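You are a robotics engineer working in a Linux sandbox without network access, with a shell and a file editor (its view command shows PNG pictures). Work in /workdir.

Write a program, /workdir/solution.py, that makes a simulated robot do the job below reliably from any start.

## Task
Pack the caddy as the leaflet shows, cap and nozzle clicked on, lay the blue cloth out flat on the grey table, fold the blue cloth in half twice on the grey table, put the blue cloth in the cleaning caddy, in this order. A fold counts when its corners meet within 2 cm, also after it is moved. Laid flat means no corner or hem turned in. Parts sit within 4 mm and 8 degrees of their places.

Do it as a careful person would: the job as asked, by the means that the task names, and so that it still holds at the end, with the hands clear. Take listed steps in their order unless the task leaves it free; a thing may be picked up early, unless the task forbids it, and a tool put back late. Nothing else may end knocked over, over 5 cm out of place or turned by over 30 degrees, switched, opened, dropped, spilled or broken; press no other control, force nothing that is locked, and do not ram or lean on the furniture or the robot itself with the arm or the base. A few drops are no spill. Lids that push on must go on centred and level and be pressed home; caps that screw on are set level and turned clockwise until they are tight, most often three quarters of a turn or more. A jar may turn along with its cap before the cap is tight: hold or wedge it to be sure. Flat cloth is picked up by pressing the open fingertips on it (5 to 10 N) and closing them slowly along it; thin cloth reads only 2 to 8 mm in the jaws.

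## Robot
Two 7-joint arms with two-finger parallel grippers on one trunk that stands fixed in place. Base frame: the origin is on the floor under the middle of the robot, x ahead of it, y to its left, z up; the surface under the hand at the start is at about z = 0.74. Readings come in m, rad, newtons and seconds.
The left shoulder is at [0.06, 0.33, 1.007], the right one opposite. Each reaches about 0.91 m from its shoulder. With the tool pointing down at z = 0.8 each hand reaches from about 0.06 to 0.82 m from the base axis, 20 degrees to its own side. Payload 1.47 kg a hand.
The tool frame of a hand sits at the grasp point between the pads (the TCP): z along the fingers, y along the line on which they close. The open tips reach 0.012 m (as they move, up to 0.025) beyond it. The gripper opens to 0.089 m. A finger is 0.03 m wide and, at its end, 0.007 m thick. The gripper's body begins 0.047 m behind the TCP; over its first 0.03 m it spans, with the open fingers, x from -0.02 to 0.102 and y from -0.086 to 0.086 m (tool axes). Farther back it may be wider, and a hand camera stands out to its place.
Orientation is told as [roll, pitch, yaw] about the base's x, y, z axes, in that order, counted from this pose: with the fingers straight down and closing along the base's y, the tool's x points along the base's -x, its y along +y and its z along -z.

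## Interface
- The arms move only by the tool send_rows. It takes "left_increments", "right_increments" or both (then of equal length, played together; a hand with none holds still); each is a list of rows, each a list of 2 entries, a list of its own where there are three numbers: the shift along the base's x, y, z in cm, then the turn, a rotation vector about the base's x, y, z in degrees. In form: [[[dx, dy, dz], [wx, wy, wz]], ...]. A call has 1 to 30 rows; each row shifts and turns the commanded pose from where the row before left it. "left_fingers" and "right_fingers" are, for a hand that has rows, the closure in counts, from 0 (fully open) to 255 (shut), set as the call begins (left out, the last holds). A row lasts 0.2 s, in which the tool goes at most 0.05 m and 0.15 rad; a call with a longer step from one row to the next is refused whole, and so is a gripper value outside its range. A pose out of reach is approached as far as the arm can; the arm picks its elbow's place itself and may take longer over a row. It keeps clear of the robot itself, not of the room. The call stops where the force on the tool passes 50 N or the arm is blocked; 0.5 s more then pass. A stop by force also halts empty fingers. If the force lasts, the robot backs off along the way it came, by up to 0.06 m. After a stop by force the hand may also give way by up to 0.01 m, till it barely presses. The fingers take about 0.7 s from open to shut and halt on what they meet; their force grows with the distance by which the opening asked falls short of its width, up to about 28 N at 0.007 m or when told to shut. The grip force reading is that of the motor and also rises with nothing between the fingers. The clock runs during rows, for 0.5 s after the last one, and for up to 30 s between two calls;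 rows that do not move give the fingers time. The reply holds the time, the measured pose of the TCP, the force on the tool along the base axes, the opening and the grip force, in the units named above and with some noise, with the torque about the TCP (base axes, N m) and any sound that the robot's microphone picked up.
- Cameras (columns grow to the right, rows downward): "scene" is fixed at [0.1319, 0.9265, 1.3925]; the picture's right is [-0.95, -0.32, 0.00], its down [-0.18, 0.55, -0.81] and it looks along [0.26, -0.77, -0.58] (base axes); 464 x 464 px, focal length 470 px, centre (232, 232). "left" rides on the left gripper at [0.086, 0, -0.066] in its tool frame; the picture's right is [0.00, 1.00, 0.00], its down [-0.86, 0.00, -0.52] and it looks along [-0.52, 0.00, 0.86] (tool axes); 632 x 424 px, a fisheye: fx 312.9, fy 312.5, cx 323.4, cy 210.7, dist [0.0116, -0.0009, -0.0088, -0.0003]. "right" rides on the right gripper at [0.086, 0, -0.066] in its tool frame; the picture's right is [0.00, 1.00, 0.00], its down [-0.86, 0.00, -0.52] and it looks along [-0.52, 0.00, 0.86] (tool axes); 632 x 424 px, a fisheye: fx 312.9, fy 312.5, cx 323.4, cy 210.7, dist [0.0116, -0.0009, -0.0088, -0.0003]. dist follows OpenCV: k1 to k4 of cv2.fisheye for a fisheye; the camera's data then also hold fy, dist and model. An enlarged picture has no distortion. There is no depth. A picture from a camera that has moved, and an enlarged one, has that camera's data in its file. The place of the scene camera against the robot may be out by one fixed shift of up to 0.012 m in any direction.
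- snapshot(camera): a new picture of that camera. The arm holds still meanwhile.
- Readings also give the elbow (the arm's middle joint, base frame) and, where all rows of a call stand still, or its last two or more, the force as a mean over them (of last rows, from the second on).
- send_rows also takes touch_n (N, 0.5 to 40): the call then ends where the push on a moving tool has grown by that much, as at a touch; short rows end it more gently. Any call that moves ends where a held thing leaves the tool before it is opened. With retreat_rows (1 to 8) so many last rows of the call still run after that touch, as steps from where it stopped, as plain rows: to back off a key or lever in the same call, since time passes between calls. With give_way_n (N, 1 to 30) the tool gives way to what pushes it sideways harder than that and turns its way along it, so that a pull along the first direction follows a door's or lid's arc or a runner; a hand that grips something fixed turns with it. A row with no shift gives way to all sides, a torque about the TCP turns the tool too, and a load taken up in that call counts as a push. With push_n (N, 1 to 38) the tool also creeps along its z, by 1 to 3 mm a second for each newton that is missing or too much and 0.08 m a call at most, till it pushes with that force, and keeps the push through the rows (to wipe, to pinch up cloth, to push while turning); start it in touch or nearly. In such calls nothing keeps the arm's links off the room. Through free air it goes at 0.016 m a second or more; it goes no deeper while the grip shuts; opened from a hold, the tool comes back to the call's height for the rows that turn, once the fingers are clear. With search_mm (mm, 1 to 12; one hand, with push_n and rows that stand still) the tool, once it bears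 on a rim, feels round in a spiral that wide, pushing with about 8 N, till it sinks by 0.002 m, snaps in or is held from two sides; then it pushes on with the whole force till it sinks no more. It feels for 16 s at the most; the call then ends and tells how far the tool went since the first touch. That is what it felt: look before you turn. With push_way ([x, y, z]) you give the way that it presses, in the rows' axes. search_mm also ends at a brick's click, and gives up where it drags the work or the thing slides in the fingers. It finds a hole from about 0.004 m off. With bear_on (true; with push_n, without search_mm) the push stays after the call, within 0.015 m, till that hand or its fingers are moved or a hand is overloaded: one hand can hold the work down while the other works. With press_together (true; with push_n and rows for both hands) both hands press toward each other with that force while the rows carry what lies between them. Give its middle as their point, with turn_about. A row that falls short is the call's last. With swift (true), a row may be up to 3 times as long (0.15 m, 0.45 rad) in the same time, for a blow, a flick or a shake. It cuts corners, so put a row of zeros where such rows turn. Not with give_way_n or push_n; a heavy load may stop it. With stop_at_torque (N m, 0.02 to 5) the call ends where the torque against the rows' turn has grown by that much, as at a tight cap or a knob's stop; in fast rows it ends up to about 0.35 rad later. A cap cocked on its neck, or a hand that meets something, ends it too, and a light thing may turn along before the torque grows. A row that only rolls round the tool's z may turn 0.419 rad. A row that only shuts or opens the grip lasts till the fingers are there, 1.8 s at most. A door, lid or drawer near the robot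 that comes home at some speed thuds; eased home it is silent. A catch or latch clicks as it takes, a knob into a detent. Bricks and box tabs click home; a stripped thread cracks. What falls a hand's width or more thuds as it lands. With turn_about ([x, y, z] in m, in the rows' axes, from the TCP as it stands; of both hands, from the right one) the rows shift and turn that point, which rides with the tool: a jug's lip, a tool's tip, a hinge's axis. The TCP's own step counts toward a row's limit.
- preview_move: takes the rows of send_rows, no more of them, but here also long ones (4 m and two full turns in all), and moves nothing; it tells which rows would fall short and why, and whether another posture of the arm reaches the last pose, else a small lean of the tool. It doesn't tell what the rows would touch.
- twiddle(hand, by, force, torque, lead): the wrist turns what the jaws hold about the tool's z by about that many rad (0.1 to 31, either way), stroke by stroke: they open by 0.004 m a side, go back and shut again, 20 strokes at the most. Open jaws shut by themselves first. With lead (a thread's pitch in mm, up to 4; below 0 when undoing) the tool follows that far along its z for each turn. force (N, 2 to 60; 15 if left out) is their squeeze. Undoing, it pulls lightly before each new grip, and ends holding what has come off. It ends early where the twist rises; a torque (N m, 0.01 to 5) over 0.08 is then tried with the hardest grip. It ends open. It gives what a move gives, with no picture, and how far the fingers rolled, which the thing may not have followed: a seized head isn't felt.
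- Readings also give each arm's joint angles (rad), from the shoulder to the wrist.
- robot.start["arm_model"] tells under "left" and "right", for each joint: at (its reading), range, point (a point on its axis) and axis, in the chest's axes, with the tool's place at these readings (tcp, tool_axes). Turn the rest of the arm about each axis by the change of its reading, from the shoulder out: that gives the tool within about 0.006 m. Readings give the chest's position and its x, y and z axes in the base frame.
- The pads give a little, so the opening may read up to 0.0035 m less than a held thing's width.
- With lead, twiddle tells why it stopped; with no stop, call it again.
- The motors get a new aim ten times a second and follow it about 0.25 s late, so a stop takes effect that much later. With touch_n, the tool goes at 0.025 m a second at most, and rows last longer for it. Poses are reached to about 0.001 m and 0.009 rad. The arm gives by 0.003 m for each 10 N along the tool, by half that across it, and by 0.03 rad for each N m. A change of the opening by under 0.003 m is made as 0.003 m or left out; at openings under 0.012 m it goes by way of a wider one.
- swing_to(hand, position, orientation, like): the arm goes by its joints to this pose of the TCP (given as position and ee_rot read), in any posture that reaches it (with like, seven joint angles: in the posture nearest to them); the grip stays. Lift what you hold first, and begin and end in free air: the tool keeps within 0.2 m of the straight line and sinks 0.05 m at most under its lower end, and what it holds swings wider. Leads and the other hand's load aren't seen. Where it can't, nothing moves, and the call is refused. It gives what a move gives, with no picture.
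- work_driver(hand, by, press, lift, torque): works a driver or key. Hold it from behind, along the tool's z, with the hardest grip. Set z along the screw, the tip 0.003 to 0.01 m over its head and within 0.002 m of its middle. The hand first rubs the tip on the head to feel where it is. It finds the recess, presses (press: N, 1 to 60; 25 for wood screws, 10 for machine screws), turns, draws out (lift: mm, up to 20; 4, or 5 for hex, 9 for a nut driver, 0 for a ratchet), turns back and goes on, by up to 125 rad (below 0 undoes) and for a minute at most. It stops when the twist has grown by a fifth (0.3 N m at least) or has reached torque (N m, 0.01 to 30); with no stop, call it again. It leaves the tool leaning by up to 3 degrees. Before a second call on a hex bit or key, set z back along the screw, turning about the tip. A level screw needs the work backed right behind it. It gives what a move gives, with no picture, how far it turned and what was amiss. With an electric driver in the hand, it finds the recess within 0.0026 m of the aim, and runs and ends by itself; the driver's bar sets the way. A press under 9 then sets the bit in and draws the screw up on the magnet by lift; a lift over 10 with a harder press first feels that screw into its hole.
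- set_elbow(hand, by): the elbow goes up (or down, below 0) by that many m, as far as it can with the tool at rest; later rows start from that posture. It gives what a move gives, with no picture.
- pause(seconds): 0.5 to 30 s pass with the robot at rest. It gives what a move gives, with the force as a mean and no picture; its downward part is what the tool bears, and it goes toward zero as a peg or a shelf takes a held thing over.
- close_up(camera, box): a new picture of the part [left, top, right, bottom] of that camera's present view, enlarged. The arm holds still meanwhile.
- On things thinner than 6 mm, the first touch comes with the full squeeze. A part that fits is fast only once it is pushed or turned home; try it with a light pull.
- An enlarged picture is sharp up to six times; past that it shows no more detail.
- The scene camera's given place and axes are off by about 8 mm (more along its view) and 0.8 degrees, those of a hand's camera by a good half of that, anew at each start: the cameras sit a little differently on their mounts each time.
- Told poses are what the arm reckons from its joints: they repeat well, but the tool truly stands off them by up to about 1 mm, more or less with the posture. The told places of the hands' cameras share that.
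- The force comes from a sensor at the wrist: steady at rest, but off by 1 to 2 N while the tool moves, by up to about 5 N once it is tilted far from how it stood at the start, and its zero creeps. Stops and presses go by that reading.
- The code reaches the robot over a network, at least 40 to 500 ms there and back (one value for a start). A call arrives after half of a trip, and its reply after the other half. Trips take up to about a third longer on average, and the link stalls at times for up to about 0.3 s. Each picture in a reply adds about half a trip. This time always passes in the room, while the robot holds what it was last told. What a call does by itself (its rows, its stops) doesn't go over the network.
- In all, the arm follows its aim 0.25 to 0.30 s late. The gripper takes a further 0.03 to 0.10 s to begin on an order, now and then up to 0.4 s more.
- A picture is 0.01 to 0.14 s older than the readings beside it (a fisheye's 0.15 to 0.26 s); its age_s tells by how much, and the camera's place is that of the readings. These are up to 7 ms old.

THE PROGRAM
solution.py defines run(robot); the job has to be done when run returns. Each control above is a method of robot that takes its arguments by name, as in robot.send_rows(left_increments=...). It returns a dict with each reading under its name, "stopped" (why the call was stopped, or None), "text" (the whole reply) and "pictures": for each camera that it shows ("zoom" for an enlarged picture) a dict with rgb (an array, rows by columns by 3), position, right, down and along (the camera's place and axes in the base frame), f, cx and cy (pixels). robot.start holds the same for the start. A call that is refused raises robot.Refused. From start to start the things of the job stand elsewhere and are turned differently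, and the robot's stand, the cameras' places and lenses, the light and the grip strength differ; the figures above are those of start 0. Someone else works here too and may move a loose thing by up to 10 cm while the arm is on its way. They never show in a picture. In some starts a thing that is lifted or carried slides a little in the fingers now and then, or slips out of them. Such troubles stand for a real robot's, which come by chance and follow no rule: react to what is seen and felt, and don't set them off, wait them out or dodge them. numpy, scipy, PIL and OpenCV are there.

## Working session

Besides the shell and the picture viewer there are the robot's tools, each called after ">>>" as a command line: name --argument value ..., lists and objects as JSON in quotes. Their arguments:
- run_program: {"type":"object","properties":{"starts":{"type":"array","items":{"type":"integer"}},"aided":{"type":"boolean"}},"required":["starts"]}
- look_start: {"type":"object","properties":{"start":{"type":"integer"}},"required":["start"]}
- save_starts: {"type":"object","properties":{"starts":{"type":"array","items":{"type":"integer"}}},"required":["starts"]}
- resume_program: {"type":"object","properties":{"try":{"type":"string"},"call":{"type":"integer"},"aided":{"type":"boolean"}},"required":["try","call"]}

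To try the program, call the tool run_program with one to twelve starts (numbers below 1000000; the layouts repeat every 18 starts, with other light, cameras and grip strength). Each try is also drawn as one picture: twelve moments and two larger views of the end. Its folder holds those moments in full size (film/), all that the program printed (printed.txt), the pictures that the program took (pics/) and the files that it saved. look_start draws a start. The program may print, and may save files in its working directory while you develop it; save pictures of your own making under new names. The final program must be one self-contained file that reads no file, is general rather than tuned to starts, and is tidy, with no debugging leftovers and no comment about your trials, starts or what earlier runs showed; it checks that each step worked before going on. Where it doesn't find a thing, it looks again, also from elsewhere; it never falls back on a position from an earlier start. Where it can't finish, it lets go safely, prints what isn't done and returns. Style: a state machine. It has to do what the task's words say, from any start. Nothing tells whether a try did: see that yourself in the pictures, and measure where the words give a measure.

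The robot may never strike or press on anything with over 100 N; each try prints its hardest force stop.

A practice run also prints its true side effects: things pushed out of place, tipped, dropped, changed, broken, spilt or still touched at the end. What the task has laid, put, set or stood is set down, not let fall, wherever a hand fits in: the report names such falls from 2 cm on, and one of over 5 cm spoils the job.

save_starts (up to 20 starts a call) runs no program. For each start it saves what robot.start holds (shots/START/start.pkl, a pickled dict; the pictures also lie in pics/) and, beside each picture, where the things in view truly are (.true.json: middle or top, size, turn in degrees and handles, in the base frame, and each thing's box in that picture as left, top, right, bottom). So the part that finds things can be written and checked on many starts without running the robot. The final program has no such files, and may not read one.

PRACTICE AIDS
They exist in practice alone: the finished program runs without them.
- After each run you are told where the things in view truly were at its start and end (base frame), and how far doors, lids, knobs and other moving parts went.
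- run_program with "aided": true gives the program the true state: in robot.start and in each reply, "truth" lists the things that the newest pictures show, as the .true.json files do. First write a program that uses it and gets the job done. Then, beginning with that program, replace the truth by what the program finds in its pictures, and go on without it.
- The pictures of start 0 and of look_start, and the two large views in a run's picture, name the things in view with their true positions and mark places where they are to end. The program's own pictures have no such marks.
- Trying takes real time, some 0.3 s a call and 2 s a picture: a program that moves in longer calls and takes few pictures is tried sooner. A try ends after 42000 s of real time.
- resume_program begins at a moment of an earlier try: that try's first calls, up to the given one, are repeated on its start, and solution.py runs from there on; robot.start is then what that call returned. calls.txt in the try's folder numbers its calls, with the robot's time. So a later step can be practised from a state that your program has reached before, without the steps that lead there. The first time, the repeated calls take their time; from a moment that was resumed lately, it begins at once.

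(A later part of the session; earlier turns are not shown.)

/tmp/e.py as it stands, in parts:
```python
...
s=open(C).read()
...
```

```bash
cd /workdir && cat > t/f5.py <<'E'
import re,glob,sys,numpy as np
np.set_printoptions(linewidth=200,suppress=True,precision=1)
num=lambda s:np.array([float(x) for x in re.findall(r'-?\d+\.?\d*',s)])
rows=[]
for f in sorted(glob.glob('/workdir/runs/0[5-9]*/log.txt')):
    if int(f.split('/')[3][:3])<int(sys.argv[1]): continue
    L=open(f).read(); last=lambda p:(re.findall(p,L) or [None])[-1]
    turn=last(r'strip \[[^\]]*\] turn (-?\d+)'); g=last(r'CLOSE_SECOND_FOLD gaps (\S+) (\S+) [^\n]*top (\d+)'); way=last(r'stow way (-?\d+) own (\[[^\]]*\])')
    a,b=[last(r'%s gaps[^\n]*SPREAD xy (\d+) 3d (\d+) (\[\[.*?\]\])'%s) for s in('PUSH_TO_EDGE','CHECK_STOWED')]
    if not(turn and g and way and a and b) or int(b[1])>40: continue
    out=[]
    for s,ang in((a,float(turn)),(b,float(way[0])-135)):
        C=num(s[2]).reshape(4,3); t=np.radians(ang); M=np.array([[np.cos(t),np.sin(t),0],[np.sin(t),-np.cos(t),0],[0,0,1]]); C=C@M.T
        if not out: o=np.argsort(C[:,2]); order=[3,0,1,2] if C[[0,3],2].sum()<C[[1,2],2].sum() else [1,2,3,0]
        out.append(C[order]-C[order[0]])
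    rows.append((f.split('/')[3].replace('_start',' '),g,way,out,a[1],b[1]))
for tall in (0,1):
    S=[r for r in rows if (int(r[1][2])>=28)==tall]; A=np.array([r[3][0][1:] for r in S]); B=np.array([r[3][1][1:] for r in S])
    print('tall',tall,len(S)); print(' before',np.median(A,0).tolist(),A.std(0).round(1).tolist()); print(' after ',np.median(B,0).round(1).tolist(),B.std(0).round(1).tolist()); print(' change',np.median(B-A,0).round(1).tolist(),(B-A).std(0).round(1).tolist())
    for r in S: print('  ',r[0],'/'.join(r[1]),r[2][1],np.int32(r[3][0][1:].round()).tolist(),np.int32(r[3][1][1:].round()).tolist(),r[4],r[5])
E
python3 t/f5.py 55 | sed 's/, /,/g'; grep -n "DOUBLE_PLEAT =" src/*.py
```

```text
tall 0 33
 before [[-1.7423829615966304,-3.8637033051562732,1.0],[-2.9671278329882194,-5.157798530668877,10.0],[-4.968329839687371,-1.6036822533546014,12.0]] [[5.3,4.0,0.7],[6.4,4.7,3.0],[6.4,5.7,3.0]]
 after  [[0.6,-4.0,2.0],[-2.2,-1.6,10.0],[-1.4,2.8,13.0]] [[2.5,3.2,1.6],[6.2,4.4,2.0],[6.4,4.8,3.0]]
 change [[2.3,0.4,1.0],[1.9,4.4,0.0],[3.7,5.0,1.0]] [[4.3,3.5,1.7],[5.0,4.5,2.8],[4.8,4.6,4.2]]
   055 101 8.5/7.9/22 [ 1. -1.] [[-5,-8,1],[-10,-7,10],[-11,1,17]] [[2,-8,2],[-9,1,8],[-10,8,14]] 20 23
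   055 113 8.0/8.4/21 [ 1. -1.] [[-3,-11,1],[-3,-11,10],[-6,-6,11]] [[3,-12,7],[4,-8,11],[1,-3,12]] 14 14
   055 114 7.7/13.6/21 [ 1. -1.] [[-5,-6,1],[1,-7,6],[3,-5,13]] [[-3,-6,2],[0,-2,9],[0,2,18]] 14 18
   055 115 7.6/8.0/21 [ 1. -1.] [[-4,-6,2],[-4,-4,12],[-6,1,11]] [[1,-3,2],[0,7,11],[-1,12,11]] 13 17
   055 116 7.9/6.4/21 [ 1. -1.] [[-1,-4,2],[-5,-3,9],[-6,-2,10]] [[1,-3,7],[-9,7,14],[-8,9,15]] 11 19
   055 117 7.2/10.3/22 [ 1. -1.] [[0,-2,2],[4,-5,5],[3,-7,11]] [[-1,0,2],[4,0,8],[4,1,14]] 13 14
   055 118 7.7/13.2/23 [ 1. -1.] [[8,2,3],[11,-12,6],[9,-9,12]] [[4,1,2],[16,-8,5],[14,-6,8]] 17 18
   055 120 8.6/8.2/21 [ 1. -1.] [[-1,-4,2],[3,-10,7],[7,-13,10]] [[2,-5,1],[6,-2,12],[9,-3,13]] 17 16
   055 121 6.6/7.4/22 [-1. -1.] [[-8,3,1],[-6,4,10],[-10,8,12]] [[-4,1,4],[-3,5,9],[-4,9,10]] 17 14
   059 123 7.5/6.1/21 [-1. -1.] [[-4,-2,2],[-4,-5,12],[-2,-3,16]] [[-2,-3,2],[-9,-4,9],[-4,-1,10]] 16 13
   059 131 8.1/7.5/21 [ 1. -1.] [[-14,1,0],[-17,5,9],[-18,7,9]] [[-8,-2,1],[-13,5,8],[-13,8,10]] 21 17
   059 137 7.7/13.3/23 [ 1. -1.] [[-8,-7,1],[-6,-8,4],[-7,0,13]] [[0,-7,1],[-2,-2,7],[-1,4,15]] 14 17
   059 142 9.1/6.5/22 [ 1. -1.] [[-1,-2,2],[4,-3,10],[1,-1,14]] [[-1,0,3],[2,-1,10],[1,3,13]] 14 13
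   059 143 6.7/8.5/22 [-1. -1.] [[-1,-5,2],[0,-6,13],[-5,0,12]] [[2,-2,2],[2,-2,12],[-3,3,10]] 14 12
   062 114 7.9/6.8/21 [ 1. -1.] [[4,-7,3],[0,-9,14],[-3,-3,14]] [[6,-5,3],[-6,-1,9],[-9,7,9]] 16 19
   062 138 6.5/6.1/22 [ 1. -1.] [[2,-3,1],[-1,-7,8],[-4,4,6]] [[1,-6,2],[-3,-3,11],[0,3,19]] 11 19
   062 147 8.1/6.8/22 [-1. -1.] [[-2,-6,1],[-10,-7,7],[-9,-2,8]] [[0,-5,2],[-8,-4,9],[-8,1,8]] 13 12
   062 152 8.1/6.7/20 [ 1. -1.] [[-22,-20,0],[-23,-20,3],[-21,-17,5]] [[-1,-5,5],[-2,-2,7],[-2,-1,9]] 30 9
   062 154 8.2/11.9/21 [ 1. -1.] [[1,-5,1],[0,-10,3],[1,-9,5]] [[1,-3,3],[3,-4,10],[7,-4,15]] 9 17
   063 161 7.9/6.8/21 [-1. -1.] [[-1,-2,2],[-2,-3,12],[-5,1,14]] [[1,0,2],[5,-2,9],[0,2,8]] 15 10
   063 163 7.1/5.9/21 [ 1. -1.] [[1,-8,0],[-3,-12,11],[-5,-8,13]] [[1,-4,2],[-7,2,10],[-8,4,10]] 15 15
   063 164 6.8/6.0/21 [-1. -1.] [[-7,-3,1],[-6,0,12],[-11,5,14]] [[-1,-5,5],[-4,0,12],[-7,3,14]] 18 16
   063 166 7.2/14.0/22 [-1. -1.] [[2,-4,1],[-6,-5,4],[-5,1,5]] [[4,-11,0],[3,-12,10],[5,-6,13]] 9 16
   063 167 8.0/13.2/21 [ 1. -1.] [[4,-3,1],[5,-5,7],[4,2,14]] [[1,-4,2],[2,-5,7],[0,5,14]] 14 15
   063 169 7.6/7.3/21 [ 1. -1.] [[-4,-8,2],[-2,-9,9],[-3,-8,11]] [[-2,-5,2],[1,-4,12],[2,-2,15]] 14 15
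   067 178 6.8/9.7/21 [ 1. -1.] [[-1,-3,2],[-5,-2,10],[-7,4,13]] [[1,-1,5],[-5,4,10],[-7,10,11]] 15 16
   067 181 7.2/7.2/20 [ 1. -1.] [[-2,-6,2],[-6,-3,10],[-7,-1,10]] [[0,-6,2],[-7,6,10],[-8,9,11]] 12 19
   067 182 7.2/7.6/20 [-1. -1.] [[-2,0,2],[0,-5,10],[2,-8,11]] [[1,1,2],[8,-3,11],[11,-1,14]] 13 18
   067 183 7.2/8.4/23 [-1. -1.] [[-2,-6,1],[-8,-5,11],[-5,-7,13]] [[0,-5,3],[-6,-3,11],[-4,0,15]] 15 15
   067 184 7.7/9.1/22 [-1. -1.] [[-3,-3,2],[-5,-1,5],[-6,2,15]] [[0,-2,3],[-1,0,6],[-1,5,17]] 16 17
   067 185 7.9/6.4/21 [ 1. -1.] [[-8,-4,1],[-12,1,12],[-15,5,11]] [[0,-8,2],[-9,6,9],[-11,10,11]] 19 23
   067 188 7.6/6.8/20 [ 1. -1.] [[-2,-3,2],[-3,-3,9],[-2,-5,11]] [[1,-1,2],[-8,4,7],[-6,5,8]] 12 11
   067 191 8.0/8.0/21 [ 1. -1.] [[-7,-2,1],[-1,-4,11],[-1,-4,13]] [[0,-2,2],[2,-1,12],[3,1,15]] 13 15
tall 1 12
 before [[-1.5264911176163425,-3.604884260053753,1.0],[4.983412517113434,-7.8224418600786345,6.0],[0.9219594635377921,-6.6139291659112995,15.0]] [[3.6,5.1,1.1],[3.6,3.9,4.1],[5.7,6.8,4.6]]
 after  [[1.2,-3.6,2.0],[8.1,-3.9,7.5],[5.6,-1.3,12.0]] [[3.6,6.0,1.2],[3.1,4.0,2.3],[5.3,5.0,4.4]]
 change [[1.7,0.6,0.5],[2.5,3.7,1.0],[5.3,2.6,-3.0]] [[4.5,3.8,1.0],[2.3,2.9,4.1],[2.3,4.3,4.3]]
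   055 112 8.1/5.6/33 [-1. -1.] [[1,-7,0],[0,-3,12],[-5,4,15]] [[4,-9,1],[4,-3,10],[1,-2,11]] 20 12
   055 119 7.1/6.0/35 [ 1. -1.] [[-1,-4,3],[-3,-7,6],[-9,-2,11]] [[-1,-2,2],[1,-3,3],[-2,1,6]] 14 6
   059 135 8.4/6.8/32 [ 1. -1.] [[-1,-6,1],[6,-13,7],[4,-11,18]] [[3,-1,3],[8,-4,8],[9,-4,11]] 21 14
   059 144 7.3/3.9/32 [-1. -1.] [[-6,-7,1],[4,-9,5],[2,-13,15]] [[2,-7,0],[9,-5,10],[8,-7,15]] 19 18
   062 122 6.7/3.5/37 [-1. -1.] [[-2,-5,2],[7,-7,4],[5,-6,8]] [[-2,-3,2],[8,-2,7],[9,0,13]] 11 15
   062 159 6.8/3.2/34 [-1. -1.] [[-8,2,1],[3,-5,5],[-1,-3,9]] [[2,-4,2],[3,-6,8],[2,-1,15]] 12 15
   062 40 6.7/3.2/29 [-1. -1.] [[-4,11,-1],[4,0,18],[-10,1,2]] [[-11,14,-1],[6,5,8],[-5,2,1]] 23 21
   063 162 6.6/3.1/34 [-1. -1.] [[6,-2,2],[11,-12,5],[7,-11,13]] [[2,-11,1],[7,-12,2],[5,-12,7]] 18 14
   063 171 9.9/5.4/33 [ 1. -1.] [[-4,-3,2],[4,-9,6],[0,-7,17]] [[1,-3,3],[9,-6,8],[6,-5,13]] 18 15
   067 176 8.1/7.3/34 [-1. -1.] [[0,-3,1],[6,-3,5],[-1,8,18]] [[1,-4,1],[9,-2,6],[4,5,16]] 20 17
   067 189 7.4/5.9/34 [ 1. -1.] [[-3,-3,2],[7,-9,6],[3,-7,15]] [[0,-1,3],[9,0,7],[8,2,14]] 16 16
   067 190 7.6/5.3/32 [ 1. -1.] [[3,-9,0],[9,-12,13],[8,-15,16]] [[-1,-7,2],[13,-8,7],[16,-11,7]] 22 20
src/f_cloth.py:243:DOUBLE_PLEAT = {"left": (0.0062, 0.016), "right": (0.0045, 0.011)}
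```

```bash
cd /workdir && cat src/dev2.py | cut -c1-260; cat exp/rigid.py exp/full.py exp/nz5.py mkp.sh mkf.sh | cut -c1-220
```

```text
# ---- dev wrappers
TN={SPRAY:'screen spray',BLOWER:'air blower',CAP:'spray cap',NOZZLE:'blower nozzle',BRUSH:'keyboard brush'}
def mm(v): return np.round(1000*np.asarray(v),1)
def err(p):
    t=truth(TN[p.part]) if p is not None else None
    if p is None: return 'None'
    return '%s s%.2f %s t%.1f'%(p.part.name,p.score,p.centre,np.degrees(p.tilt))+(' ERR%s T%d'%(mm(p.centre-t['centre']),t['tilt']) if t else '')
_VIEWS=[]
def wrap(cls,name,after):
    f=getattr(cls,name)
    def g(self,*a,**k):
        r=f(self,*a,**k); after(self,r,*a,**k); return r
    g.__name__=name; setattr(cls,name,g)
def hold(h): return 'az%d ln%d c%.2f o%d'%(np.degrees(azimuth_of(np.cross(UP,h.R[:,1])))%360,np.degrees(np.arctan2(h.R[2,0],-h.R[2,2])),h.cost,1000*h.opening)
def trip(t): return 'NO PLAN' if t is None else '%s g%d/%d %.2f: %s > %s'%(t.hand,np.degrees(t.grip.slant),1000*t.grip.height,t.cost,hold(t.pick),hold(t.place))+(' FINAL' if t.final else ' @%.2f,%.2f'%tuple(t.target.centre[:2]))
wrap(Packer,'plan',lambda s,r:say('      plan',trip(r)))
wrap(Packer,'see_part',lambda s,r,*a:say('      see',err(r)))
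_sh=Packer.see_held
def _see_held(s,v):
    n=s.in_hand(); r=_sh(s,v); say('      held nominal',err(n),'| fit',err(r),'d_tool',mm((r.centre-n.centre)@v.tool[1]),'dang %.1f'%np.degrees(angle(r.axis,n.axis))); return r
Packer.see_held=_see_held
wrap(Packer,'press',lambda s,r,h,f,*a,**k:say('      press',f,k,'z %.4f'%s.body.at(h)[2],'F',s.body.force(h),'gap %.1f'%(1000*s.body.gap(h)),s.clicked,(truth(TN[s.part]) or {}).get('centre')))
wrap(Worker,'change_posture',lambda s,r,h,*a:say('      change_posture',h,s.body.at(h),s.body.joints(h)))
def _seat(s,r,v):
    t=truth('cleaning caddy'); l=s.room.slabs[CADDY]; line='      seat %s caddy s%.2f'%(r,l.score)
    if t and s.part in HOLES: line+=' hole ERR%s'%mm(l.place([*HOLES[s.part][:2],0])-Laid(CADDY,at_height(t['centre'],.769),np.radians(t['yaw'])).place([*HOLES[s.part][:2],0]))
    if s.part in BASES: line+=' base '+err(s.room.parts[BASES[s.part][0]])
    say(line)
wrap(Packer,'see_seat',_seat)
wrap(Packer,'feel_down',lambda s,r,h,*a:say('      down %.1f'%(1000*r),'F',s.body.force(h)))
wrap(Packer,'is_seated',lambda s,r,p:say('      seated',r,err(p),'off',mm(p.centre-seat_of(p.part,s.room).centre)) if np.linalg.norm(p.centre-seat_of(p.part,s.room).centre)<.05 else None)
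wrap(Worker,'see_slab',lambda s,r,slab,v,*a:say('      slab',slab.colour,r,*([s.room.slabs[slab].centre,round(np.degrees(s.room.slabs[slab].yaw)),'%.2f'%s.room.slabs[slab].score] if r else [])))
wrap(Worker,'see_parts',lambda s,r,v:say('      parts',' | '.join(err(p) for k,p in s.room.parts.items() if k not in s.room.packed)))
wrap(Cameras,'calibrate',lambda s,r,h:say('      calib',h,mm(s.mounts[h][:3]),np.degrees(s.mounts[h][3:]).round(2),s.greys[h]))
def _travel(s,r,goals,*a,**k):
    for h,(p,R) in goals.items():
        if not r: say('      NOT ARRIVED',h,mm(s.body.at(h)-p),'q',s.body.joints(h),'want',s.body.arms[h].posture(p,R))
wrap(Worker,'travel',_travel)
def _look(s,v,h,*a,**k): _VIEWS.append((_N[0],h,v.tool,v.gap,s.mounts[h],s.greys[h],_LAST[0].get('truth')))
wrap(Cameras,'look',_look)
LIMIT=[480,70,4]
def drive(job,state):
    try:
        while state:
            h=job.trip.hand if getattr(job,'trip',None) else 'left'; b=job.body
            say('#%d t=%.1f real=%.0f %s %s | %s %s gap %.1f'%(_N[0],b.reading['time_s'],time.time()-_T0,state.__name__.upper(),getattr(job.part,'name',''),h[0],b.at(h),1000*b.gap(h)))
            if b.reading['time_s']>LIMIT[0] or sum(job.attempts.values())>LIMIT[1] or any(v>LIMIT[2] for k,v in job.attempts.items() if k.startswith('find')): raise GiveUp('dev limit %s'%dict(job.attempts))
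            state=state()
    except GiveUp as e: say('GIVEUP',e); print('GIVEUP',e)
    finally: pickle.dump(_VIEWS,open('views.pkl','wb'))
_c2=Body.call
_BP=[None]
def _watch(self,name,**k):
    r=_c2(self,name,**k); t=truth('parts board',r) if 'truth' in r else None
    if t:
        now=np.r_[t['centre'][:2],t['yaw']/300]
        if _BP[0] is not None and np.abs(now-_BP[0]).max()>.004: say('   #%d BOARD MOVED'%_N[0],t['centre'],t['yaw'],'L',self.at('left'),self.force('left'))
        _BP[0]=now
    return r
Body.call=_watch
def experiment(robot):
    j=Folder(robot); drive2(j,j.look_round,'after_packing')
CLOTHLIM[:]=[7,480]
wrap(ClothPlanner,'side_to_lift',lambda s,r,q,*a:say('      lift side %d skew %d'%(np.degrees(azimuth_of(r)),1000*q.skew(r))))
def experiment(robot):
    j=Folder(robot); drive2(j,j.look_round)
def _stem(s,r,h,p,R):
    t,b=truth('blower nozzle'),truth('air blower')
    say('      STEM',r,*(['off',mm(np.array(t['centre'])-b['centre']),'tilt',t['tilt']] if t and b else []))
wrap(Packer,'find_stem',_stem)
#!/bin/bash
cd /workdir; cat src/a_base.py src/b_*.py src/c_parts.py src/d_room.py src/e_*.py src/f_*.py src/g_*.py src/h_*.py src/i_run.py src/dev.py src/dev2.py "$@" 2>/dev/null > solution.py; python3 -m py_compile solution.py
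#!/bin/bash
cd /workdir; cat src/a_base.py src/b_sight.py src/c_parts.py src/d_room.py src/e_plan.py src/f_cloth.py src/g_pack.py src/h_fold.py src/i_run.py > solution.py; python3 -m py_compile solution.py
```

```bash
cd /workdir && sed -i 's/^LIMIT=\[480,70,4\]/LIMIT=[700,110,9]/' src/dev2.py && ./mkp.sh exp/c1.py exp/rigid.py exp/nz5.py && python3 t/mock.py 2>&1 | cut -c1-300
```

```text
choose_hem -> take_hem 1.4s | draw_clear -> find_corners 0.1s | hang_cloth -> trail_cloth 0.0s | draw_out -> check_flat 0.0s | widen_gap -> find_corners 0.1s | make_room -> find_part 0.0s | hoist_folded -> stow_folded 0.0s | stow_folded -> check_stowed 0.7s | check_stowed GiveUp the cloth doesn't li
put_cloth_down -> find_corners 0.0s | let_everything_go -> None 0.1s | 
choose_hem -> draw_clear 1.3s | draw_clear -> find_corners 0.1s | hang_cloth -> trail_cloth 0.0s | draw_out -> check_flat 0.0s | widen_gap -> find_corners 0.1s | make_room -> find_part 0.0s | hoist_folded -> stow_folded 0.0s | stow_folded -> check_stowed 0.7s | check_stowed GiveUp the cloth doesn't 
put_cloth_down -> find_corners 0.0s | let_everything_go -> None 0.1s | 
choose_hem -> take_hem 1.4s | draw_clear -> find_corners 0.1s | hang_cloth -> trail_cloth 0.0s | draw_out -> check_flat 0.0s | widen_gap -> find_corners 0.1s | make_room -> find_part 0.0s | hoist_folded -> stow_folded 0.0s | stow_folded -> check_stowed 0.0s | check_stowed GiveUp the cloth doesn't li
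put_cloth_down -> find_corners 0.0s | let_everything_go -> None 0.1s | 
```

>>> run_program --starts '[188,191,192,193,194,195,196,197,198,199,200,201]' --aided true

```text
start 188: the program ran to its end; ended at 478 s after 190 calls; force stops 0; side effects: none; picture: runs/068_start188/film.png
truly, at the start (base frame, m): cleaning caddy middle [0.445, -0.357, 0.755], turned -143.0 degrees; screen spray middle [0.314, 0.271, 0.811], turned -145.0 degrees; keyboard brush middle [0.392, 0.246, 0.802], turned -106.0 degrees; air blower middle [0.61, 0.161, 0.766], turned 86.0 degrees; spray cap middle [0.421, 0.339, 0.755], turned -103.0 degrees; blower nozzle middle [0.265, 0.3, 0.764], turned 166.0 degrees; blue cloth middle [0.444, -0.012, 0.759], its own corners [[0.477, 0.078, 0.741], [0.372, 0.005, 0.741], [0.369, -0.109, 0.741], [0.568, 0.027, 0.746]], 28% lying open; grey table top [0.595, -0.085, 0.74], turned 90.0 degrees; cleaning caddy top [0.423, -0.328, 0.745], turned -143.0 degrees; parts board middle [0.392, 0.246, 0.753], turned -106.0 degrees
truly, at the end (base frame, m): cleaning caddy middle [0.447, -0.35, 0.755], turned -143.0 degrees; screen spray middle [0.587, -0.394, 0.798], turned 138.0 degrees; keyboard brush middle [0.518, -0.444, 0.802], turned 118.0 degrees; air blower middle [0.451, -0.496, 0.792], turned 3.0 degrees; spray cap middle [0.587, -0.394, 0.843], turned -107.0 degrees; blower nozzle middle [0.451, -0.496, 0.853], turned -78.0 degrees; blue cloth middle [0.444, -0.012, 0.759], its own corners [[0.477, 0.078, 0.741], [0.372, 0.005, 0.741], [0.369, -0.109, 0.741], [0.568, 0.027, 0.746]], 28% lying open; grey table top [0.595, -0.085, 0.74], turned 90.0 degrees; cleaning caddy top [0.426, -0.322, 0.745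], turned -143.0 degrees; blue plug middle [0.482, -0.879, 0.746], turned 0.0 degrees; teal t-shirt middle [0.813, -0.485, 0.776], its own corners (two of the hem, then the upper outer ends) [[0.734, -0.49, 0.745], [0.806, -0.482, 0.745], [0.863, -0.584, 0.745], [0.758, -0.409, 0.745]], the middle of its top edge [0.897, -0.508, 0.749], 20% lying open; returns basket middle [0.81, -0.495, 0.76], turned -90.0 degrees
truly, parts that move: cardboard file low outer wall turns from 90 (shut) to 0 (open) degrees: 0 at the start, 0 to 0 on the way, 0 at the end; cardboard file low wall top turns from 90 (shut) to 0 (open) degrees: -0 at the start, -0 to -0 on the way, -0 at the end; cardboard file low inner wall turns from 90 (shut) to 0 (open) degrees: -0 at the start, -0 to -0 on the way, -0 at the end
5 packed 0 done t=478 open 0.28 top 72 C [[477, 78, 1], [372, 5, 1], [369, -109, 1

start 191: the program ran to its end; ended at 710 s after 259 calls; force stops 0; side effects: none; picture: runs/068_start191/film.png
truly, at the start (base frame, m): cleaning caddy middle [0.45, -0.466, 0.755], turned -26.0 degrees; screen spray middle [0.576, 0.209, 0.758], turned 9.0 degrees; keyboard brush middle [0.425, 0.297, 0.802], turned -81.0 degrees; air blower middle [0.523, 0.431, 0.766], turned 2.0 degrees; spray cap middle [0.256, 0.221, 0.754], turned -57.0 degrees; blower nozzle middle [0.334, 0.277, 0.764], turned 93.0 degrees; blue cloth middle [0.369, -0.01, 0.761], its own corners [[0.395, 0.085, 0.741], [0.307, 0.003, 0.741], [0.332, -0.136, 0.741], [0.456, 0.043, 0.741]], 25% lying open; grey table top [0.595, -0.085, 0.74], turned 90.0 degrees; cleaning caddy top [0.434, -0.498, 0.745], turned -26.0 degrees; parts board middle [0.425, 0.297, 0.753], turned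 -81.0 degrees
truly, at the end (base frame, m): cleaning caddy middle [0.451, -0.462, 0.755], turned -26.0 degrees; screen spray middle [0.426, -0.318, 0.798], turned 47.0 degrees; keyboard brush middle [0.502, -0.356, 0.802], turned -129.0 degrees; air blower middle [0.577, -0.392, 0.792], turned -59.0 degrees; spray cap middle [0.426, -0.318, 0.843], turned -94.0 degrees; blower nozzle middle [0.515, -0.116, 0.763], turned 18.0 degrees; blue cloth middle [0.369, -0.01, 0.761], its own corners [[0.395, 0.085, 0.741], [0.307, 0.003, 0.741], [0.332, -0.136, 0.741], [0.456, 0.043, 0.741]], 25% lying open; grey table top [0.595, -0.085, 0.74], turned 90.0 degrees; cleaning caddy top [0.435, -0.494, 0.745], turned -26.0 degrees; parts board middle [0.425, 0.297, 0.753], turned -81.0 degrees; blue plug middle [0.482, -0.879, 0.746], turned 0.0 degrees; blue plug middle [0.534, -0.887, 0.746], turned 0.0 degrees; green plug middle [0.58, -0.877, 0.746], turned 0.0 degrees
RIGID LIMIT nozzle
4 packed 0 done t=709 open 0.25 top 71 C [[395, 85, 1], [307, 3, 1], [332, -136, 1

start 192: the program ran to its end; ended at 348 s after 147 calls; force stops 0; side effects: none; picture: runs/068_start192/film.png
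truly, at the start (base frame, m): cleaning caddy middle [0.446, -0.427, 0.755], turned 46.0 degrees; screen spray middle [0.567, 0.428, 0.759], turned 169.0 degrees; keyboard brush middle [0.512, 0.303, 0.802], turned -100.0 degrees; air blower middle [0.731, 0.195, 0.766], turned 20.0 degrees; spray cap middle [0.648, 0.318, 0.773], turned -69.0 degrees; blower nozzle middle [0.424, 0.266, 0.746], turned -140.0 degrees; blue cloth middle [0.493, -0.031, 0.763], its own corners [[0.51, 0.071, 0.741], [0.452, -0.034, 0.741], [0.469, -0.177, 0.741], [0.566, 0.043, 0.747]], 26% lying open; grey table top [0.595, -0.085, 0.74], turned 90.0 degrees; cleaning caddy top [0.472, -0.452, 0.745], turned 46.0 degrees; parts board middle [0.512, 0.303, 0.753], turned -100.0 degrees
truly, at the end (base frame, m): cleaning caddy middle [0.447, -0.427, 0.755], turned 46.0 degrees; screen spray middle [0.304, -0.407, 0.798], turned -41.0 degrees; keyboard brush middle [0.362, -0.345, 0.802], turned -145.0 degrees; air blower middle [0.42, -0.284, 0.792], turned -81.0 degrees; spray cap middle [0.304, -0.407, 0.843], turned -100.0 degrees; blower nozzle middle [0.42, -0.284, 0.853], turned 59.0 degrees; blue cloth middle [0.493, -0.031, 0.763], its own corners [[0.51, 0.071, 0.741], [0.452, -0.034, 0.741], [0.469, -0.177, 0.741], [0.566, 0.043, 0.747]], 26% lying open; grey table top [0.595, -0.085, 0.74], turned 90.0 degrees; cleaning caddy top [0.473, -0.452, 0.745], turned 46.0 degrees; caddy leaflet middle [0.843, -0.08, 0.873], turned -97.0 degrees
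5 packed 0 done t=347 open 0.26 top 78 C [[510, 71, 1], [452, -34, 1], [469, -177,

start 193: the program ran to its end; ended at 326 s after 141 calls; force stops 0; side effects: none; picture: runs/068_start193/film.png
truly, at the start (base frame, m): cleaning caddy middle [0.453, -0.346, 0.755], turned 119.0 degrees; screen spray middle [0.36, 0.147, 0.759], turned 4.0 degrees; keyboard brush middle [0.382, 0.275, 0.802], turned -84.0 degrees; air blower middle [0.533, 0.298, 0.805], turned -96.0 degrees; spray cap middle [0.454, 0.306, 0.773], turned -95.0 degrees; blower nozzle middle [0.348, 0.271, 0.764], turned 99.0 degrees; blue cloth middle [0.392, -0.056, 0.763], its own corners [[0.403, 0.055, 0.741], [0.338, -0.037, 0.741], [0.352, -0.171, 0.741], [0.481, 0.006, 0.741]], 23% lying open; grey table top [0.595, -0.085, 0.74], turned 90.0 degrees; cleaning caddy top [0.484, -0.329, 0.745], turned 119.0 degrees; parts board middle [0.382, 0.275, 0.753], turned -84.0 degrees; caddy leaflet middle [0.845, -0.112, 0.873], turned -89.0 degrees
truly, at the end (base frame, m): cleaning caddy middle [0.453, -0.347, 0.755], turned 119.0 degrees; screen spray middle [0.39, -0.478, 0.798], turned 175.0 degrees; keyboard brush middle [0.35, -0.403, 0.802], turned -69.0 degrees; air blower middle [0.309, -0.33, 0.792], turned -141.0 degrees; spray cap middle [0.39, -0.478, 0.843], turned -144.0 degrees; blower nozzle middle [0.309, -0.33, 0.853], turned 29.0 degrees; blue cloth middle [0.392, -0.056, 0.763], its own corners [[0.403, 0.055, 0.741], [0.338, -0.037, 0.741], [0.352, -0.171, 0.741], [0.481, 0.006, 0.741]], 23% lying open; grey table top [0.595, -0.085, 0.74], turned 90.0 degrees; cleaning caddy top [0.484, -0.329, 0.745], turned 119.0 degrees
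truly, parts that move: cardboard file low inner wall turns from 90 (shut) to 0 (open) degrees: -0 at the start, -0 to -0 on the way, -0 at the end
5 packed 0 done t=325 open 0.23 top 77 C [[403, 55, 1], [338, -37, 1], [352, -171,

start 194: the program ran to its end; ended at 347 s after 174 calls; force stops 0; side effects: none; picture: runs/068_start194/film.png
truly, at the start (base frame, m): cleaning caddy middle [0.457, -0.304, 0.755], turned 121.0 degrees; screen spray middle [0.438, 0.257, 0.758], turned 174.0 degrees; keyboard brush middle [0.421, 0.372, 0.802], turned -98.0 degrees; air blower middle [0.562, 0.317, 0.805], turned -147.0 degrees; spray cap middle [0.478, 0.438, 0.754], turned 126.0 degrees; blower nozzle middle [0.553, 0.422, 0.746], turned 152.0 degrees; blue cloth middle [0.391, 0.142, 0.757], its own corners [[0.431, 0.231, 0.741], [0.338, 0.173, 0.741], [0.301, 0.052, 0.741], [0.519, 0.174, 0.744]], 29% lying open; grey table top [0.595, 0.015, 0.74], turned 90.0 degrees; cleaning caddy top [0.488, -0.285, 0.745], turned 121.0 degrees; parts board middle [0.421, 0.372, 0.753], turned -98.0 degrees
truly, at the end (base frame, m): cleaning caddy middle [0.463, -0.301, 0.755], turned 119.0 degrees; screen spray middle [0.402, -0.433, 0.798], turned 157.0 degrees; keyboard brush middle [0.36, -0.358, 0.802], turned -147.0 degrees; air blower middle [0.319, -0.283, 0.792], turned 158.0 degrees; spray cap middle [0.402, -0.433, 0.843], turned 128.0 degrees; blower nozzle middle [0.319, -0.283, 0.853], turned -91.0 degrees; blue cloth middle [0.391, 0.142, 0.757], its own corners [[0.431, 0.231, 0.741], [0.338, 0.173, 0.741], [0.301, 0.052, 0.741], [0.519, 0.174, 0.744]], 29% lying open; grey table top [0.595, 0.015, 0.74], turned 90.0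 degrees; cleaning caddy top [0.495, -0.283, 0.745], turned 119.0 degrees; parts board middle [0.421, 0.372, 0.753], turned -98.0 degrees
truly, parts that move: cardboard file first side turns from 90 (shut) to 0 (open) degrees: -0 at the start, -0 to -0 on the way, -0 at the end; cardboard file first side low ear turns from 90 (shut) to 0 (open) degrees: 0 at the start, 0 to 0 on the way, 0 at the end; cardboard file second side turns from 90 (shut) to 0 (open) degrees: -0 at the start, -0 to -0 on the way, -0 at the end; cardboard file low outer wall turns from 90 (shut) to 0 (open) degrees: 0 at the start, 0 to 0 on the way, 0 at the end; cardboard file low wall top turns from 90 (shut) to 0 (open) degrees: -0 at the start, -0 to -0 on the way, -0 at the end; cardboard file low inner wall turns from 90 (shut) to 0 (open) degrees: -0 at the start, -0 to -0 on the way, -0 at the end; cardboard file second side low ear turns from 90 (shut) to 0 (open) degrees: 0 at the start, 0 to 0 on the way, 0 at the end
5 packed 0 done t=347 open 0.29 top 64 C [[431, 231, 1], [338, 173, 1], [301, 52,

start 195: the program ran to its end; ended at 253 s after 111 calls; force stops 0; side effects: none; picture: runs/068_start195/film.png
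truly, at the start (base frame, m): cleaning caddy middle [0.44, -0.427, 0.755], turned -82.0 degrees; screen spray middle [0.369, 0.281, 0.811], turned -76.0 degrees; keyboard brush middle [0.488, 0.251, 0.802], turned -96.0 degrees; air blower middle [0.643, 0.229, 0.805], turned 50.0 degrees; spray cap middle [0.438, 0.325, 0.754], turned 174.0 degrees; blower nozzle middle [0.42, 0.223, 0.764], turned -133.0 degrees; blue cloth middle [0.462, 0.008, 0.76], its own corners [[0.506, 0.095, 0.741], [0.416, 0.042, 0.741], [0.382, -0.106, 0.741], [0.585, 0.013, 0.744]], 27% lying open; grey table top [0.595, -0.085, 0.74], turned 90.0 degrees; cleaning caddy top [0.404, -0.432, 0.745], turned -82.0 degrees; parts board middle [0.488, 0.251, 0.753], turned -96.0 degrees
truly, at the end (base frame, m): cleaning caddy middle [0.44, -0.427, 0.755], turned -82.0 degrees; screen spray middle [0.545, -0.327, 0.798], turned -136.0 degrees; keyboard brush middle [0.557, -0.411, 0.802], turned -142.0 degrees; air blower middle [0.57, -0.495, 0.792], turned 52.0 degrees; spray cap middle [0.545, -0.327, 0.843], turned 75.0 degrees; blower nozzle middle [0.57, -0.495, 0.853], turned -102.0 degrees; blue cloth middle [0.462, 0.008, 0.76], its own corners [[0.506, 0.095, 0.741], [0.416, 0.042, 0.741], [0.382, -0.106, 0.741], [0.585, 0.013, 0.744]], 27% lying open; grey table top [0.595, -0.085, 0.74], turned 90.0 degrees; cleaning caddy top [0.404, -0.433, 0.745], turned -82.0 degrees; teal t-shirt middle [0.813, -0.485, 0.776], its own corners (two of the hem, then the upper outer ends) [[0.734, -0.49, 0.745], [0.806, -0.482, 0.745], [0.863, -0.584, 0.745], [0.758, -0.409, 0.745]], the middle of its top edge [0.897, -0.508, 0.749], 20% lying open; returns basket middle [0.81, -0.495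, 0.76], turned -90.0 degrees; blue plug middle [0.482, -0.879, 0.746], turned 0.0 degrees; blue plug middle [0.534, -0.887, 0.746], turned 0.0 degrees
truly, parts that move: cardboard file low inner wall turns from 90 (shut) to 0 (open) degrees: -0 at the start, -0 to -0 on the way, -0 at the end
5 packed 0 done t=253 open 0.27 top 72 C [[506, 95, 1], [416, 42, 1], [382, -106,

start 196: the program ran to its end; ended at 296 s after 147 calls; force stops 0; side effects: none; picture: runs/068_start196/film.png
truly, at the start (base frame, m): cleaning caddy middle [0.446, -0.447, 0.755], turned 39.0 degrees; screen spray middle [0.449, 0.298, 0.811], turned -95.0 degrees; keyboard brush middle [0.387, 0.304, 0.802], turned -95.0 degrees; air blower middle [0.244, 0.428, 0.766], turned -8.0 degrees; spray cap middle [0.255, 0.278, 0.773], turned 152.0 degrees; blower nozzle middle [0.344, 0.345, 0.764], turned 89.0 degrees; blue cloth middle [0.454, -0.088, 0.761], its own corners [[0.472, 0.016, 0.741], [0.422, -0.083, 0.741], [0.406, -0.22, 0.741], [0.557, -0.029, 0.742]], 27% lying open; grey table top [0.595, -0.085, 0.74], turned 90.0 degrees; cleaning caddy top [0.469, -0.476, 0.745], turned 39.0 degrees; parts board middle [0.387, 0.304, 0.753], turned -95.0 degrees; caddy leaflet middle [0.842, -0.104, 0.873], turned -94.0 degrees
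truly, at the end (base frame, m): cleaning caddy middle [0.446, -0.447, 0.755], turned 39.0 degrees; screen spray middle [0.307, -0.407, 0.798], turned -79.0 degrees; keyboard brush middle [0.373, -0.356, 0.802], turned -126.0 degrees; air blower middle [0.44, -0.302, 0.792], turned 132.0 degrees; spray cap middle [0.307, -0.407, 0.843], turned 78.0 degrees; blower nozzle middle [0.44, -0.302, 0.853], turned 13.0 degrees; blue cloth middle [0.454, -0.088, 0.761], its own corners [[0.472, 0.016, 0.741], [0.422, -0.083, 0.741], [0.406, -0.22, 0.741], [0.557, -0.029, 0.742]], 27% lying open; grey table top [0.595, -0.085, 0.74], turned 90.0 degrees; cleaning caddy top [0.469, -0.476, 0.745], turned 39.0 degrees; caddy leaflet middle [0.842, -0.104, 0.873], turned -94.0 degrees; teal t-shirt middle [0.813, -0.486, 0.776], its own corners (two of the hem, then the upper outer ends) [[0.734, -0.49, 0.745], [0.806, -0.482, 0.745], [0.862, -0.584, 0.745], [0.758, -0.409, 0.745]], the middle of its top edge [0.897, -0.509, 0.749], 20% lying open; returns basket middle [0.81, -0.495, 0.76], turned -90.0 degrees
5 packed 0 done t=296 open 0.27 top 70 C [[472, 16, 1], [422, -83, 1], [406, -220,

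start 197: the program ran to its end; ended at 260 s after 124 calls; force stops 0; side effects: none; picture: runs/068_start197/film.png
truly, at the start (base frame, m): cleaning caddy middle [0.434, -0.47, 0.755], turned 94.0 degrees; screen spray middle [0.387, 0.134, 0.758], turned -3.0 degrees; keyboard brush middle [0.375, 0.266, 0.802], turned -92.0 degrees; air blower middle [0.486, 0.373, 0.766], turned 166.0 degrees; spray cap middle [0.472, 0.245, 0.773], turned 160.0 degrees; blower nozzle middle [0.396, 0.301, 0.764], turned -120.0 degrees; blue cloth middle [0.444, -0.077, 0.762], its own corners [[0.463, 0.032, 0.741], [0.378, -0.064, 0.741], [0.397, -0.206, 0.741], [0.536, -0.008, 0.742]], 27% lying open; grey table top [0.595, -0.085, 0.74], turned 90.0 degrees; cleaning caddy top [0.47, -0.467, 0.745], turned 94.0 degrees; parts board middle [0.375, 0.266, 0.753], turned -92.0 degrees
truly, at the end (base frame, m): cleaning caddy middle [0.433, -0.47, 0.755], turned 93.0 degrees; screen spray middle [0.32, -0.562, 0.798], turned -106.0 degrees; keyboard brush middle [0.315, -0.477, 0.802], turned -92.0 degrees; air blower middle [0.311, -0.391, 0.792], turned -63.0 degrees; spray cap middle [0.32, -0.562, 0.843], turned 70.0 degrees; blower nozzle middle [0.311, -0.391, 0.853], turned 58.0 degrees; blue cloth middle [0.444, -0.077, 0.762], its own corners [[0.463, 0.032, 0.741], [0.378, -0.064, 0.741], [0.397, -0.206, 0.741], [0.536, -0.008, 0.742]], 27% lying open; grey table top [0.595, -0.085, 0.74], turned 90.0 degrees; cleaning caddy top [0.469, -0.468, 0.745], turned 93.0 degrees
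truly, parts that move: cardboard file low inner wall turns from 90 (shut) to 0 (open) degrees: -0 at the start, -0 to -0 on the way, -0 at the end
5 packed 0 done t=260 open 0.27 top 76 C [[463, 32, 1], [378, -64, 1], [397, -206,

start 198: the program ran to its end; ended at 290 s after 132 calls; force stops 0; side effects: none; picture: runs/068_start198/film.png
truly, at the start (base frame, m): cleaning caddy middle [0.472, -0.429, 0.755], turned 90.0 degrees; screen spray middle [0.522, 0.172, 0.758], turned -156.0 degrees; keyboard brush middle [0.402, 0.252, 0.802], turned -66.0 degrees; air blower middle [0.544, 0.315, 0.805], turned 124.0 degrees; spray cap middle [0.347, 0.207, 0.773], turned 173.0 degrees; blower nozzle middle [0.436, 0.307, 0.764], turned -93.0 degrees; blue cloth middle [0.446, -0.007, 0.761], its own corners [[0.474, 0.104, 0.741], [0.386, -0.002, 0.741], [0.39, -0.12, 0.741], [0.54, 0.031, 0.744]], 24% lying open; grey table top [0.595, -0.085, 0.74], turned 90.0 degrees; cleaning caddy top [0.508, -0.43, 0.745], turned 90.0 degrees; parts board middle [0.402, 0.252, 0.753], turned -66.0 degrees; teal t-shirt middle [0.813, -0.486, 0.776], its own corners (two of the hem, then the upper outer ends) [[0.734, -0.49, 0.745], [0.806, -0.482, 0.745], [0.862, -0.584, 0.745], [0.758, -0.409, 0.745]], the middle of its top edge [0.897, -0.509, 0.749], 20% lying open; returns basket middle [0.81, -0.495, 0.76], turned -90.0 degrees
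truly, at the end (base frame, m): cleaning caddy middle [0.472, -0.429, 0.755], turned 90.0 degrees; screen spray middle [0.352, -0.513, 0.798], turned 177.0 degrees; keyboard brush middle [0.354, -0.429, 0.802], turned -51.0 degrees; air blower middle [0.354, -0.344, 0.792], turned 78.0 degrees; spray cap middle [0.352, -0.513, 0.843], turned 79.0 degrees; blower nozzle middle [0.356, -0.342, 0.854], turned 26.0 degrees; blue cloth middle [0.446, -0.007, 0.761], its own corners [[0.474, 0.104, 0.741], [0.386, -0.002, 0.741], [0.39, -0.12, 0.741], [0.54, 0.031, 0.744]], 24% lying open; grey table top [0.595, -0.085, 0.74], turned 90.0 degrees; cleaning caddy top [0.508, -0.43, 0.745], turned 90.0 degrees
5 packed 0 done t=290 open 0.24 top 73 C [[474, 104, 1], [386, -2, 1], [390, -120,

start 199: the program ran to its end; ended at 329 s after 153 calls; force stops 0; side effects: none; picture: runs/068_start199/film.png
truly, at the start (base frame, m): cleaning caddy middle [0.453, -0.323, 0.755], turned -135.0 degrees; screen spray middle [0.612, 0.462, 0.759], turned 4.0 degrees; keyboard brush middle [0.486, 0.341, 0.802], turned -87.0 degrees; air blower middle [0.639, 0.314, 0.805], turned 128.0 degrees; spray cap middle [0.362, 0.298, 0.773], turned -163.0 degrees; blower nozzle middle [0.346, 0.393, 0.746], turned 98.0 degrees; blue cloth middle [0.441, 0.025, 0.761], its own corners [[0.445, 0.136, 0.741], [0.406, 0.023, 0.741], [0.403, -0.119, 0.741], [0.537, 0.071, 0.742]], 24% lying open; grey table top [0.595, 0.015, 0.74], turned 90.0 degrees; cleaning caddy top [0.427, -0.297, 0.745], turned -135.0 degrees; parts board middle [0.486, 0.341, 0.753], turned -87.0 degrees
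truly, at the end (base frame, m): cleaning caddy middle [0.453, -0.323, 0.755], turned -135.0 degrees; screen spray middle [0.596, -0.347, 0.798], turned 139.0 degrees; keyboard brush middle [0.537, -0.406, 0.802], turned -102.0 degrees; air blower middle [0.476, -0.466, 0.792], turned 9.0 degrees; spray cap middle [0.596, -0.347, 0.843], turned 136.0 degrees; blower nozzle middle [0.476, -0.466, 0.853], turned 62.0 degrees; blue cloth middle [0.441, 0.025, 0.761], its own corners [[0.445, 0.136, 0.741], [0.406, 0.023, 0.741], [0.403, -0.119, 0.741], [0.537, 0.071, 0.742]], 24% lying open; grey table top [0.595, 0.015, 0.74], turned 90.0 degrees; cleaning caddy top [0.428, -0.297, 0.745], turned -135.0 degrees; teal t-shirt middle [0.813, -0.385, 0.776], its own corners (two of the hem, then the upper outer ends) [[0.734, -0.39, 0.745], [0.806, -0.382, 0.745], [0.862, -0.484, 0.745], [0.758, -0.309, 0.745]], the middle of its top edge [0.897, -0.408, 0.749], 20% lying open; returns basket middle [0.81, -0.395, 0.76], turned -90.0 degrees
truly, parts that move: cardboard file low outer wall turns from 90 (shut) to 0 (open) degrees: 0 at the start, 0 to 0 on the way, 0 at the end; cardboard file low inner wall turns from 90 (shut) to 0 (open) degrees: -0 at the start, -0 to -0 on the way, -0 at the end; cardboard file first side low ear turns from 90 (shut) to 0 (open) degrees: 0 at the start, 0 to 0 on the way, 0 at the end; cardboard file first side turns from 90 (shut) to 0 (open) degrees: -0 at the start, -0 to -0 on the way, -0 at the end
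5 packed 0 done t=329 open 0.24 top 76 C [[445, 136, 1], [406, 23, 1], [403, -119,

start 200: the program ran to its end; ended at 346 s after 160 calls; force stops 0; side effects: none; picture: runs/068_start200/film.png
truly, at the start (base frame, m): cleaning caddy middle [0.472, -0.366, 0.755], turned 159.0 degrees; screen spray middle [0.449, 0.275, 0.811], turned -51.0 degrees; keyboard brush middle [0.394, 0.294, 0.802], turned -82.0 degrees; air blower middle [0.515, 0.429, 0.766], turned -172.0 degrees; spray cap middle [0.215, 0.195, 0.755], turned 109.0 degrees; blower nozzle middle [0.335, 0.322, 0.764], turned 75.0 degrees; blue cloth middle [0.444, -0.023, 0.762], its own corners [[0.472, 0.076, 0.741], [0.383, -0.019, 0.741], [0.402, -0.145, 0.741], [0.524, 0.034, 0.741]], 24% lying open; grey table top [0.595, -0.085, 0.74], turned 90.0 degrees; cleaning caddy top [0.485, -0.333, 0.745], turned 159.0 degrees; parts board middle [0.394, 0.294, 0.753], turned -82.0 degrees; caddy leaflet middle [0.837, -0.104, 0.873], turned -90.0 degrees
truly, at the end (base frame, m): cleaning caddy middle [0.472, -0.367, 0.755], turned 159.0 degrees; screen spray middle [0.509, -0.507, 0.798], turned -112.0 degrees; keyboard brush middle [0.43, -0.477, 0.802], turned -157.0 degrees; air blower middle [0.35, -0.445, 0.792], turned 8.0 degrees; spray cap middle [0.509, -0.507, 0.843], turned 102.0 degrees; blower nozzle middle [0.35, -0.445, 0.853], turned 59.0 degrees; blue cloth middle [0.444, -0.023, 0.762], its own corners [[0.472, 0.076, 0.741], [0.383, -0.019, 0.741], [0.402, -0.145, 0.741], [0.524, 0.034, 0.741]], 24% lying open; grey table top [0.595, -0.085, 0.74], turned 90.0 degrees; cleaning caddy top [0.485, -0.333, 0.745], turned 159.0 degrees
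5 packed 0 done t=345 open 0.24 top 72 C [[472, 76, 1], [383, -19, 1], [402, -145,

start 201: the program ran to its end; ended at 284 s after 130 calls; force stops 0; side effects: none; picture: runs/068_start201/film.png
truly, at the start (base frame, m): cleaning caddy middle [0.467, -0.447, 0.755], turned 127.0 degrees; screen spray middle [0.473, 0.212, 0.811], turned 85.0 degrees; keyboard brush middle [0.42, 0.249, 0.802], turned -102.0 degrees; air blower middle [0.56, 0.236, 0.805], turned -67.0 degrees; spray cap middle [0.302, 0.248, 0.773], turned 34.0 degrees; blower nozzle middle [0.343, 0.19, 0.746], turned -178.0 degrees; blue cloth middle [0.359, -0.024, 0.76], its own corners [[0.404, 0.068, 0.741], [0.307, 0.009, 0.741], [0.276, -0.134, 0.741], [0.471, -0.032, 0.741]], 25% lying open; grey table top [0.595, -0.085, 0.74], turned 90.0 degrees; cleaning caddy top [0.496, -0.425, 0.745], turned 127.0 degrees; parts board middle [0.42, 0.249, 0.753], turned -102.0 degrees
truly, at the end (base frame, m): cleaning caddy middle [0.467, -0.446, 0.755], turned 126.0 degrees; screen spray middle [0.422, -0.584, 0.798], turned -6.0 degrees; keyboard brush middle [0.371, -0.517, 0.802], turned -107.0 degrees; air blower middle [0.322, -0.447, 0.792], turned -172.0 degrees; spray cap middle [0.422, -0.584, 0.843], turned -76.0 degrees; blower nozzle middle [0.322, -0.447, 0.853], turned 1.0 degrees; blue cloth middle [0.359, -0.024, 0.76], its own corners [[0.404, 0.068, 0.741], [0.307, 0.009, 0.741], [0.276, -0.134, 0.741], [0.471, -0.032, 0.741]], 25% lying open; grey table top [0.595, -0.085, 0.74], turned 90.0 degrees; cleaning caddy top [0.496, -0.425, 0.745], turned 126.0 degrees
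truly, parts that move: cardboard file low outer wall turns from 90 (shut) to 0 (open) degrees: 0 at the start, 0 to 0 on the way, 0 at the end; cardboard file low wall top turns from 90 (shut) to 0 (open) degrees: -0 at the start, -0 to -0 on the way, -0 at the end
5 packed 0 done t=283 open 0.25 top 67 C [[404, 68, 1], [307, 9, 1], [276, -134, 1
```

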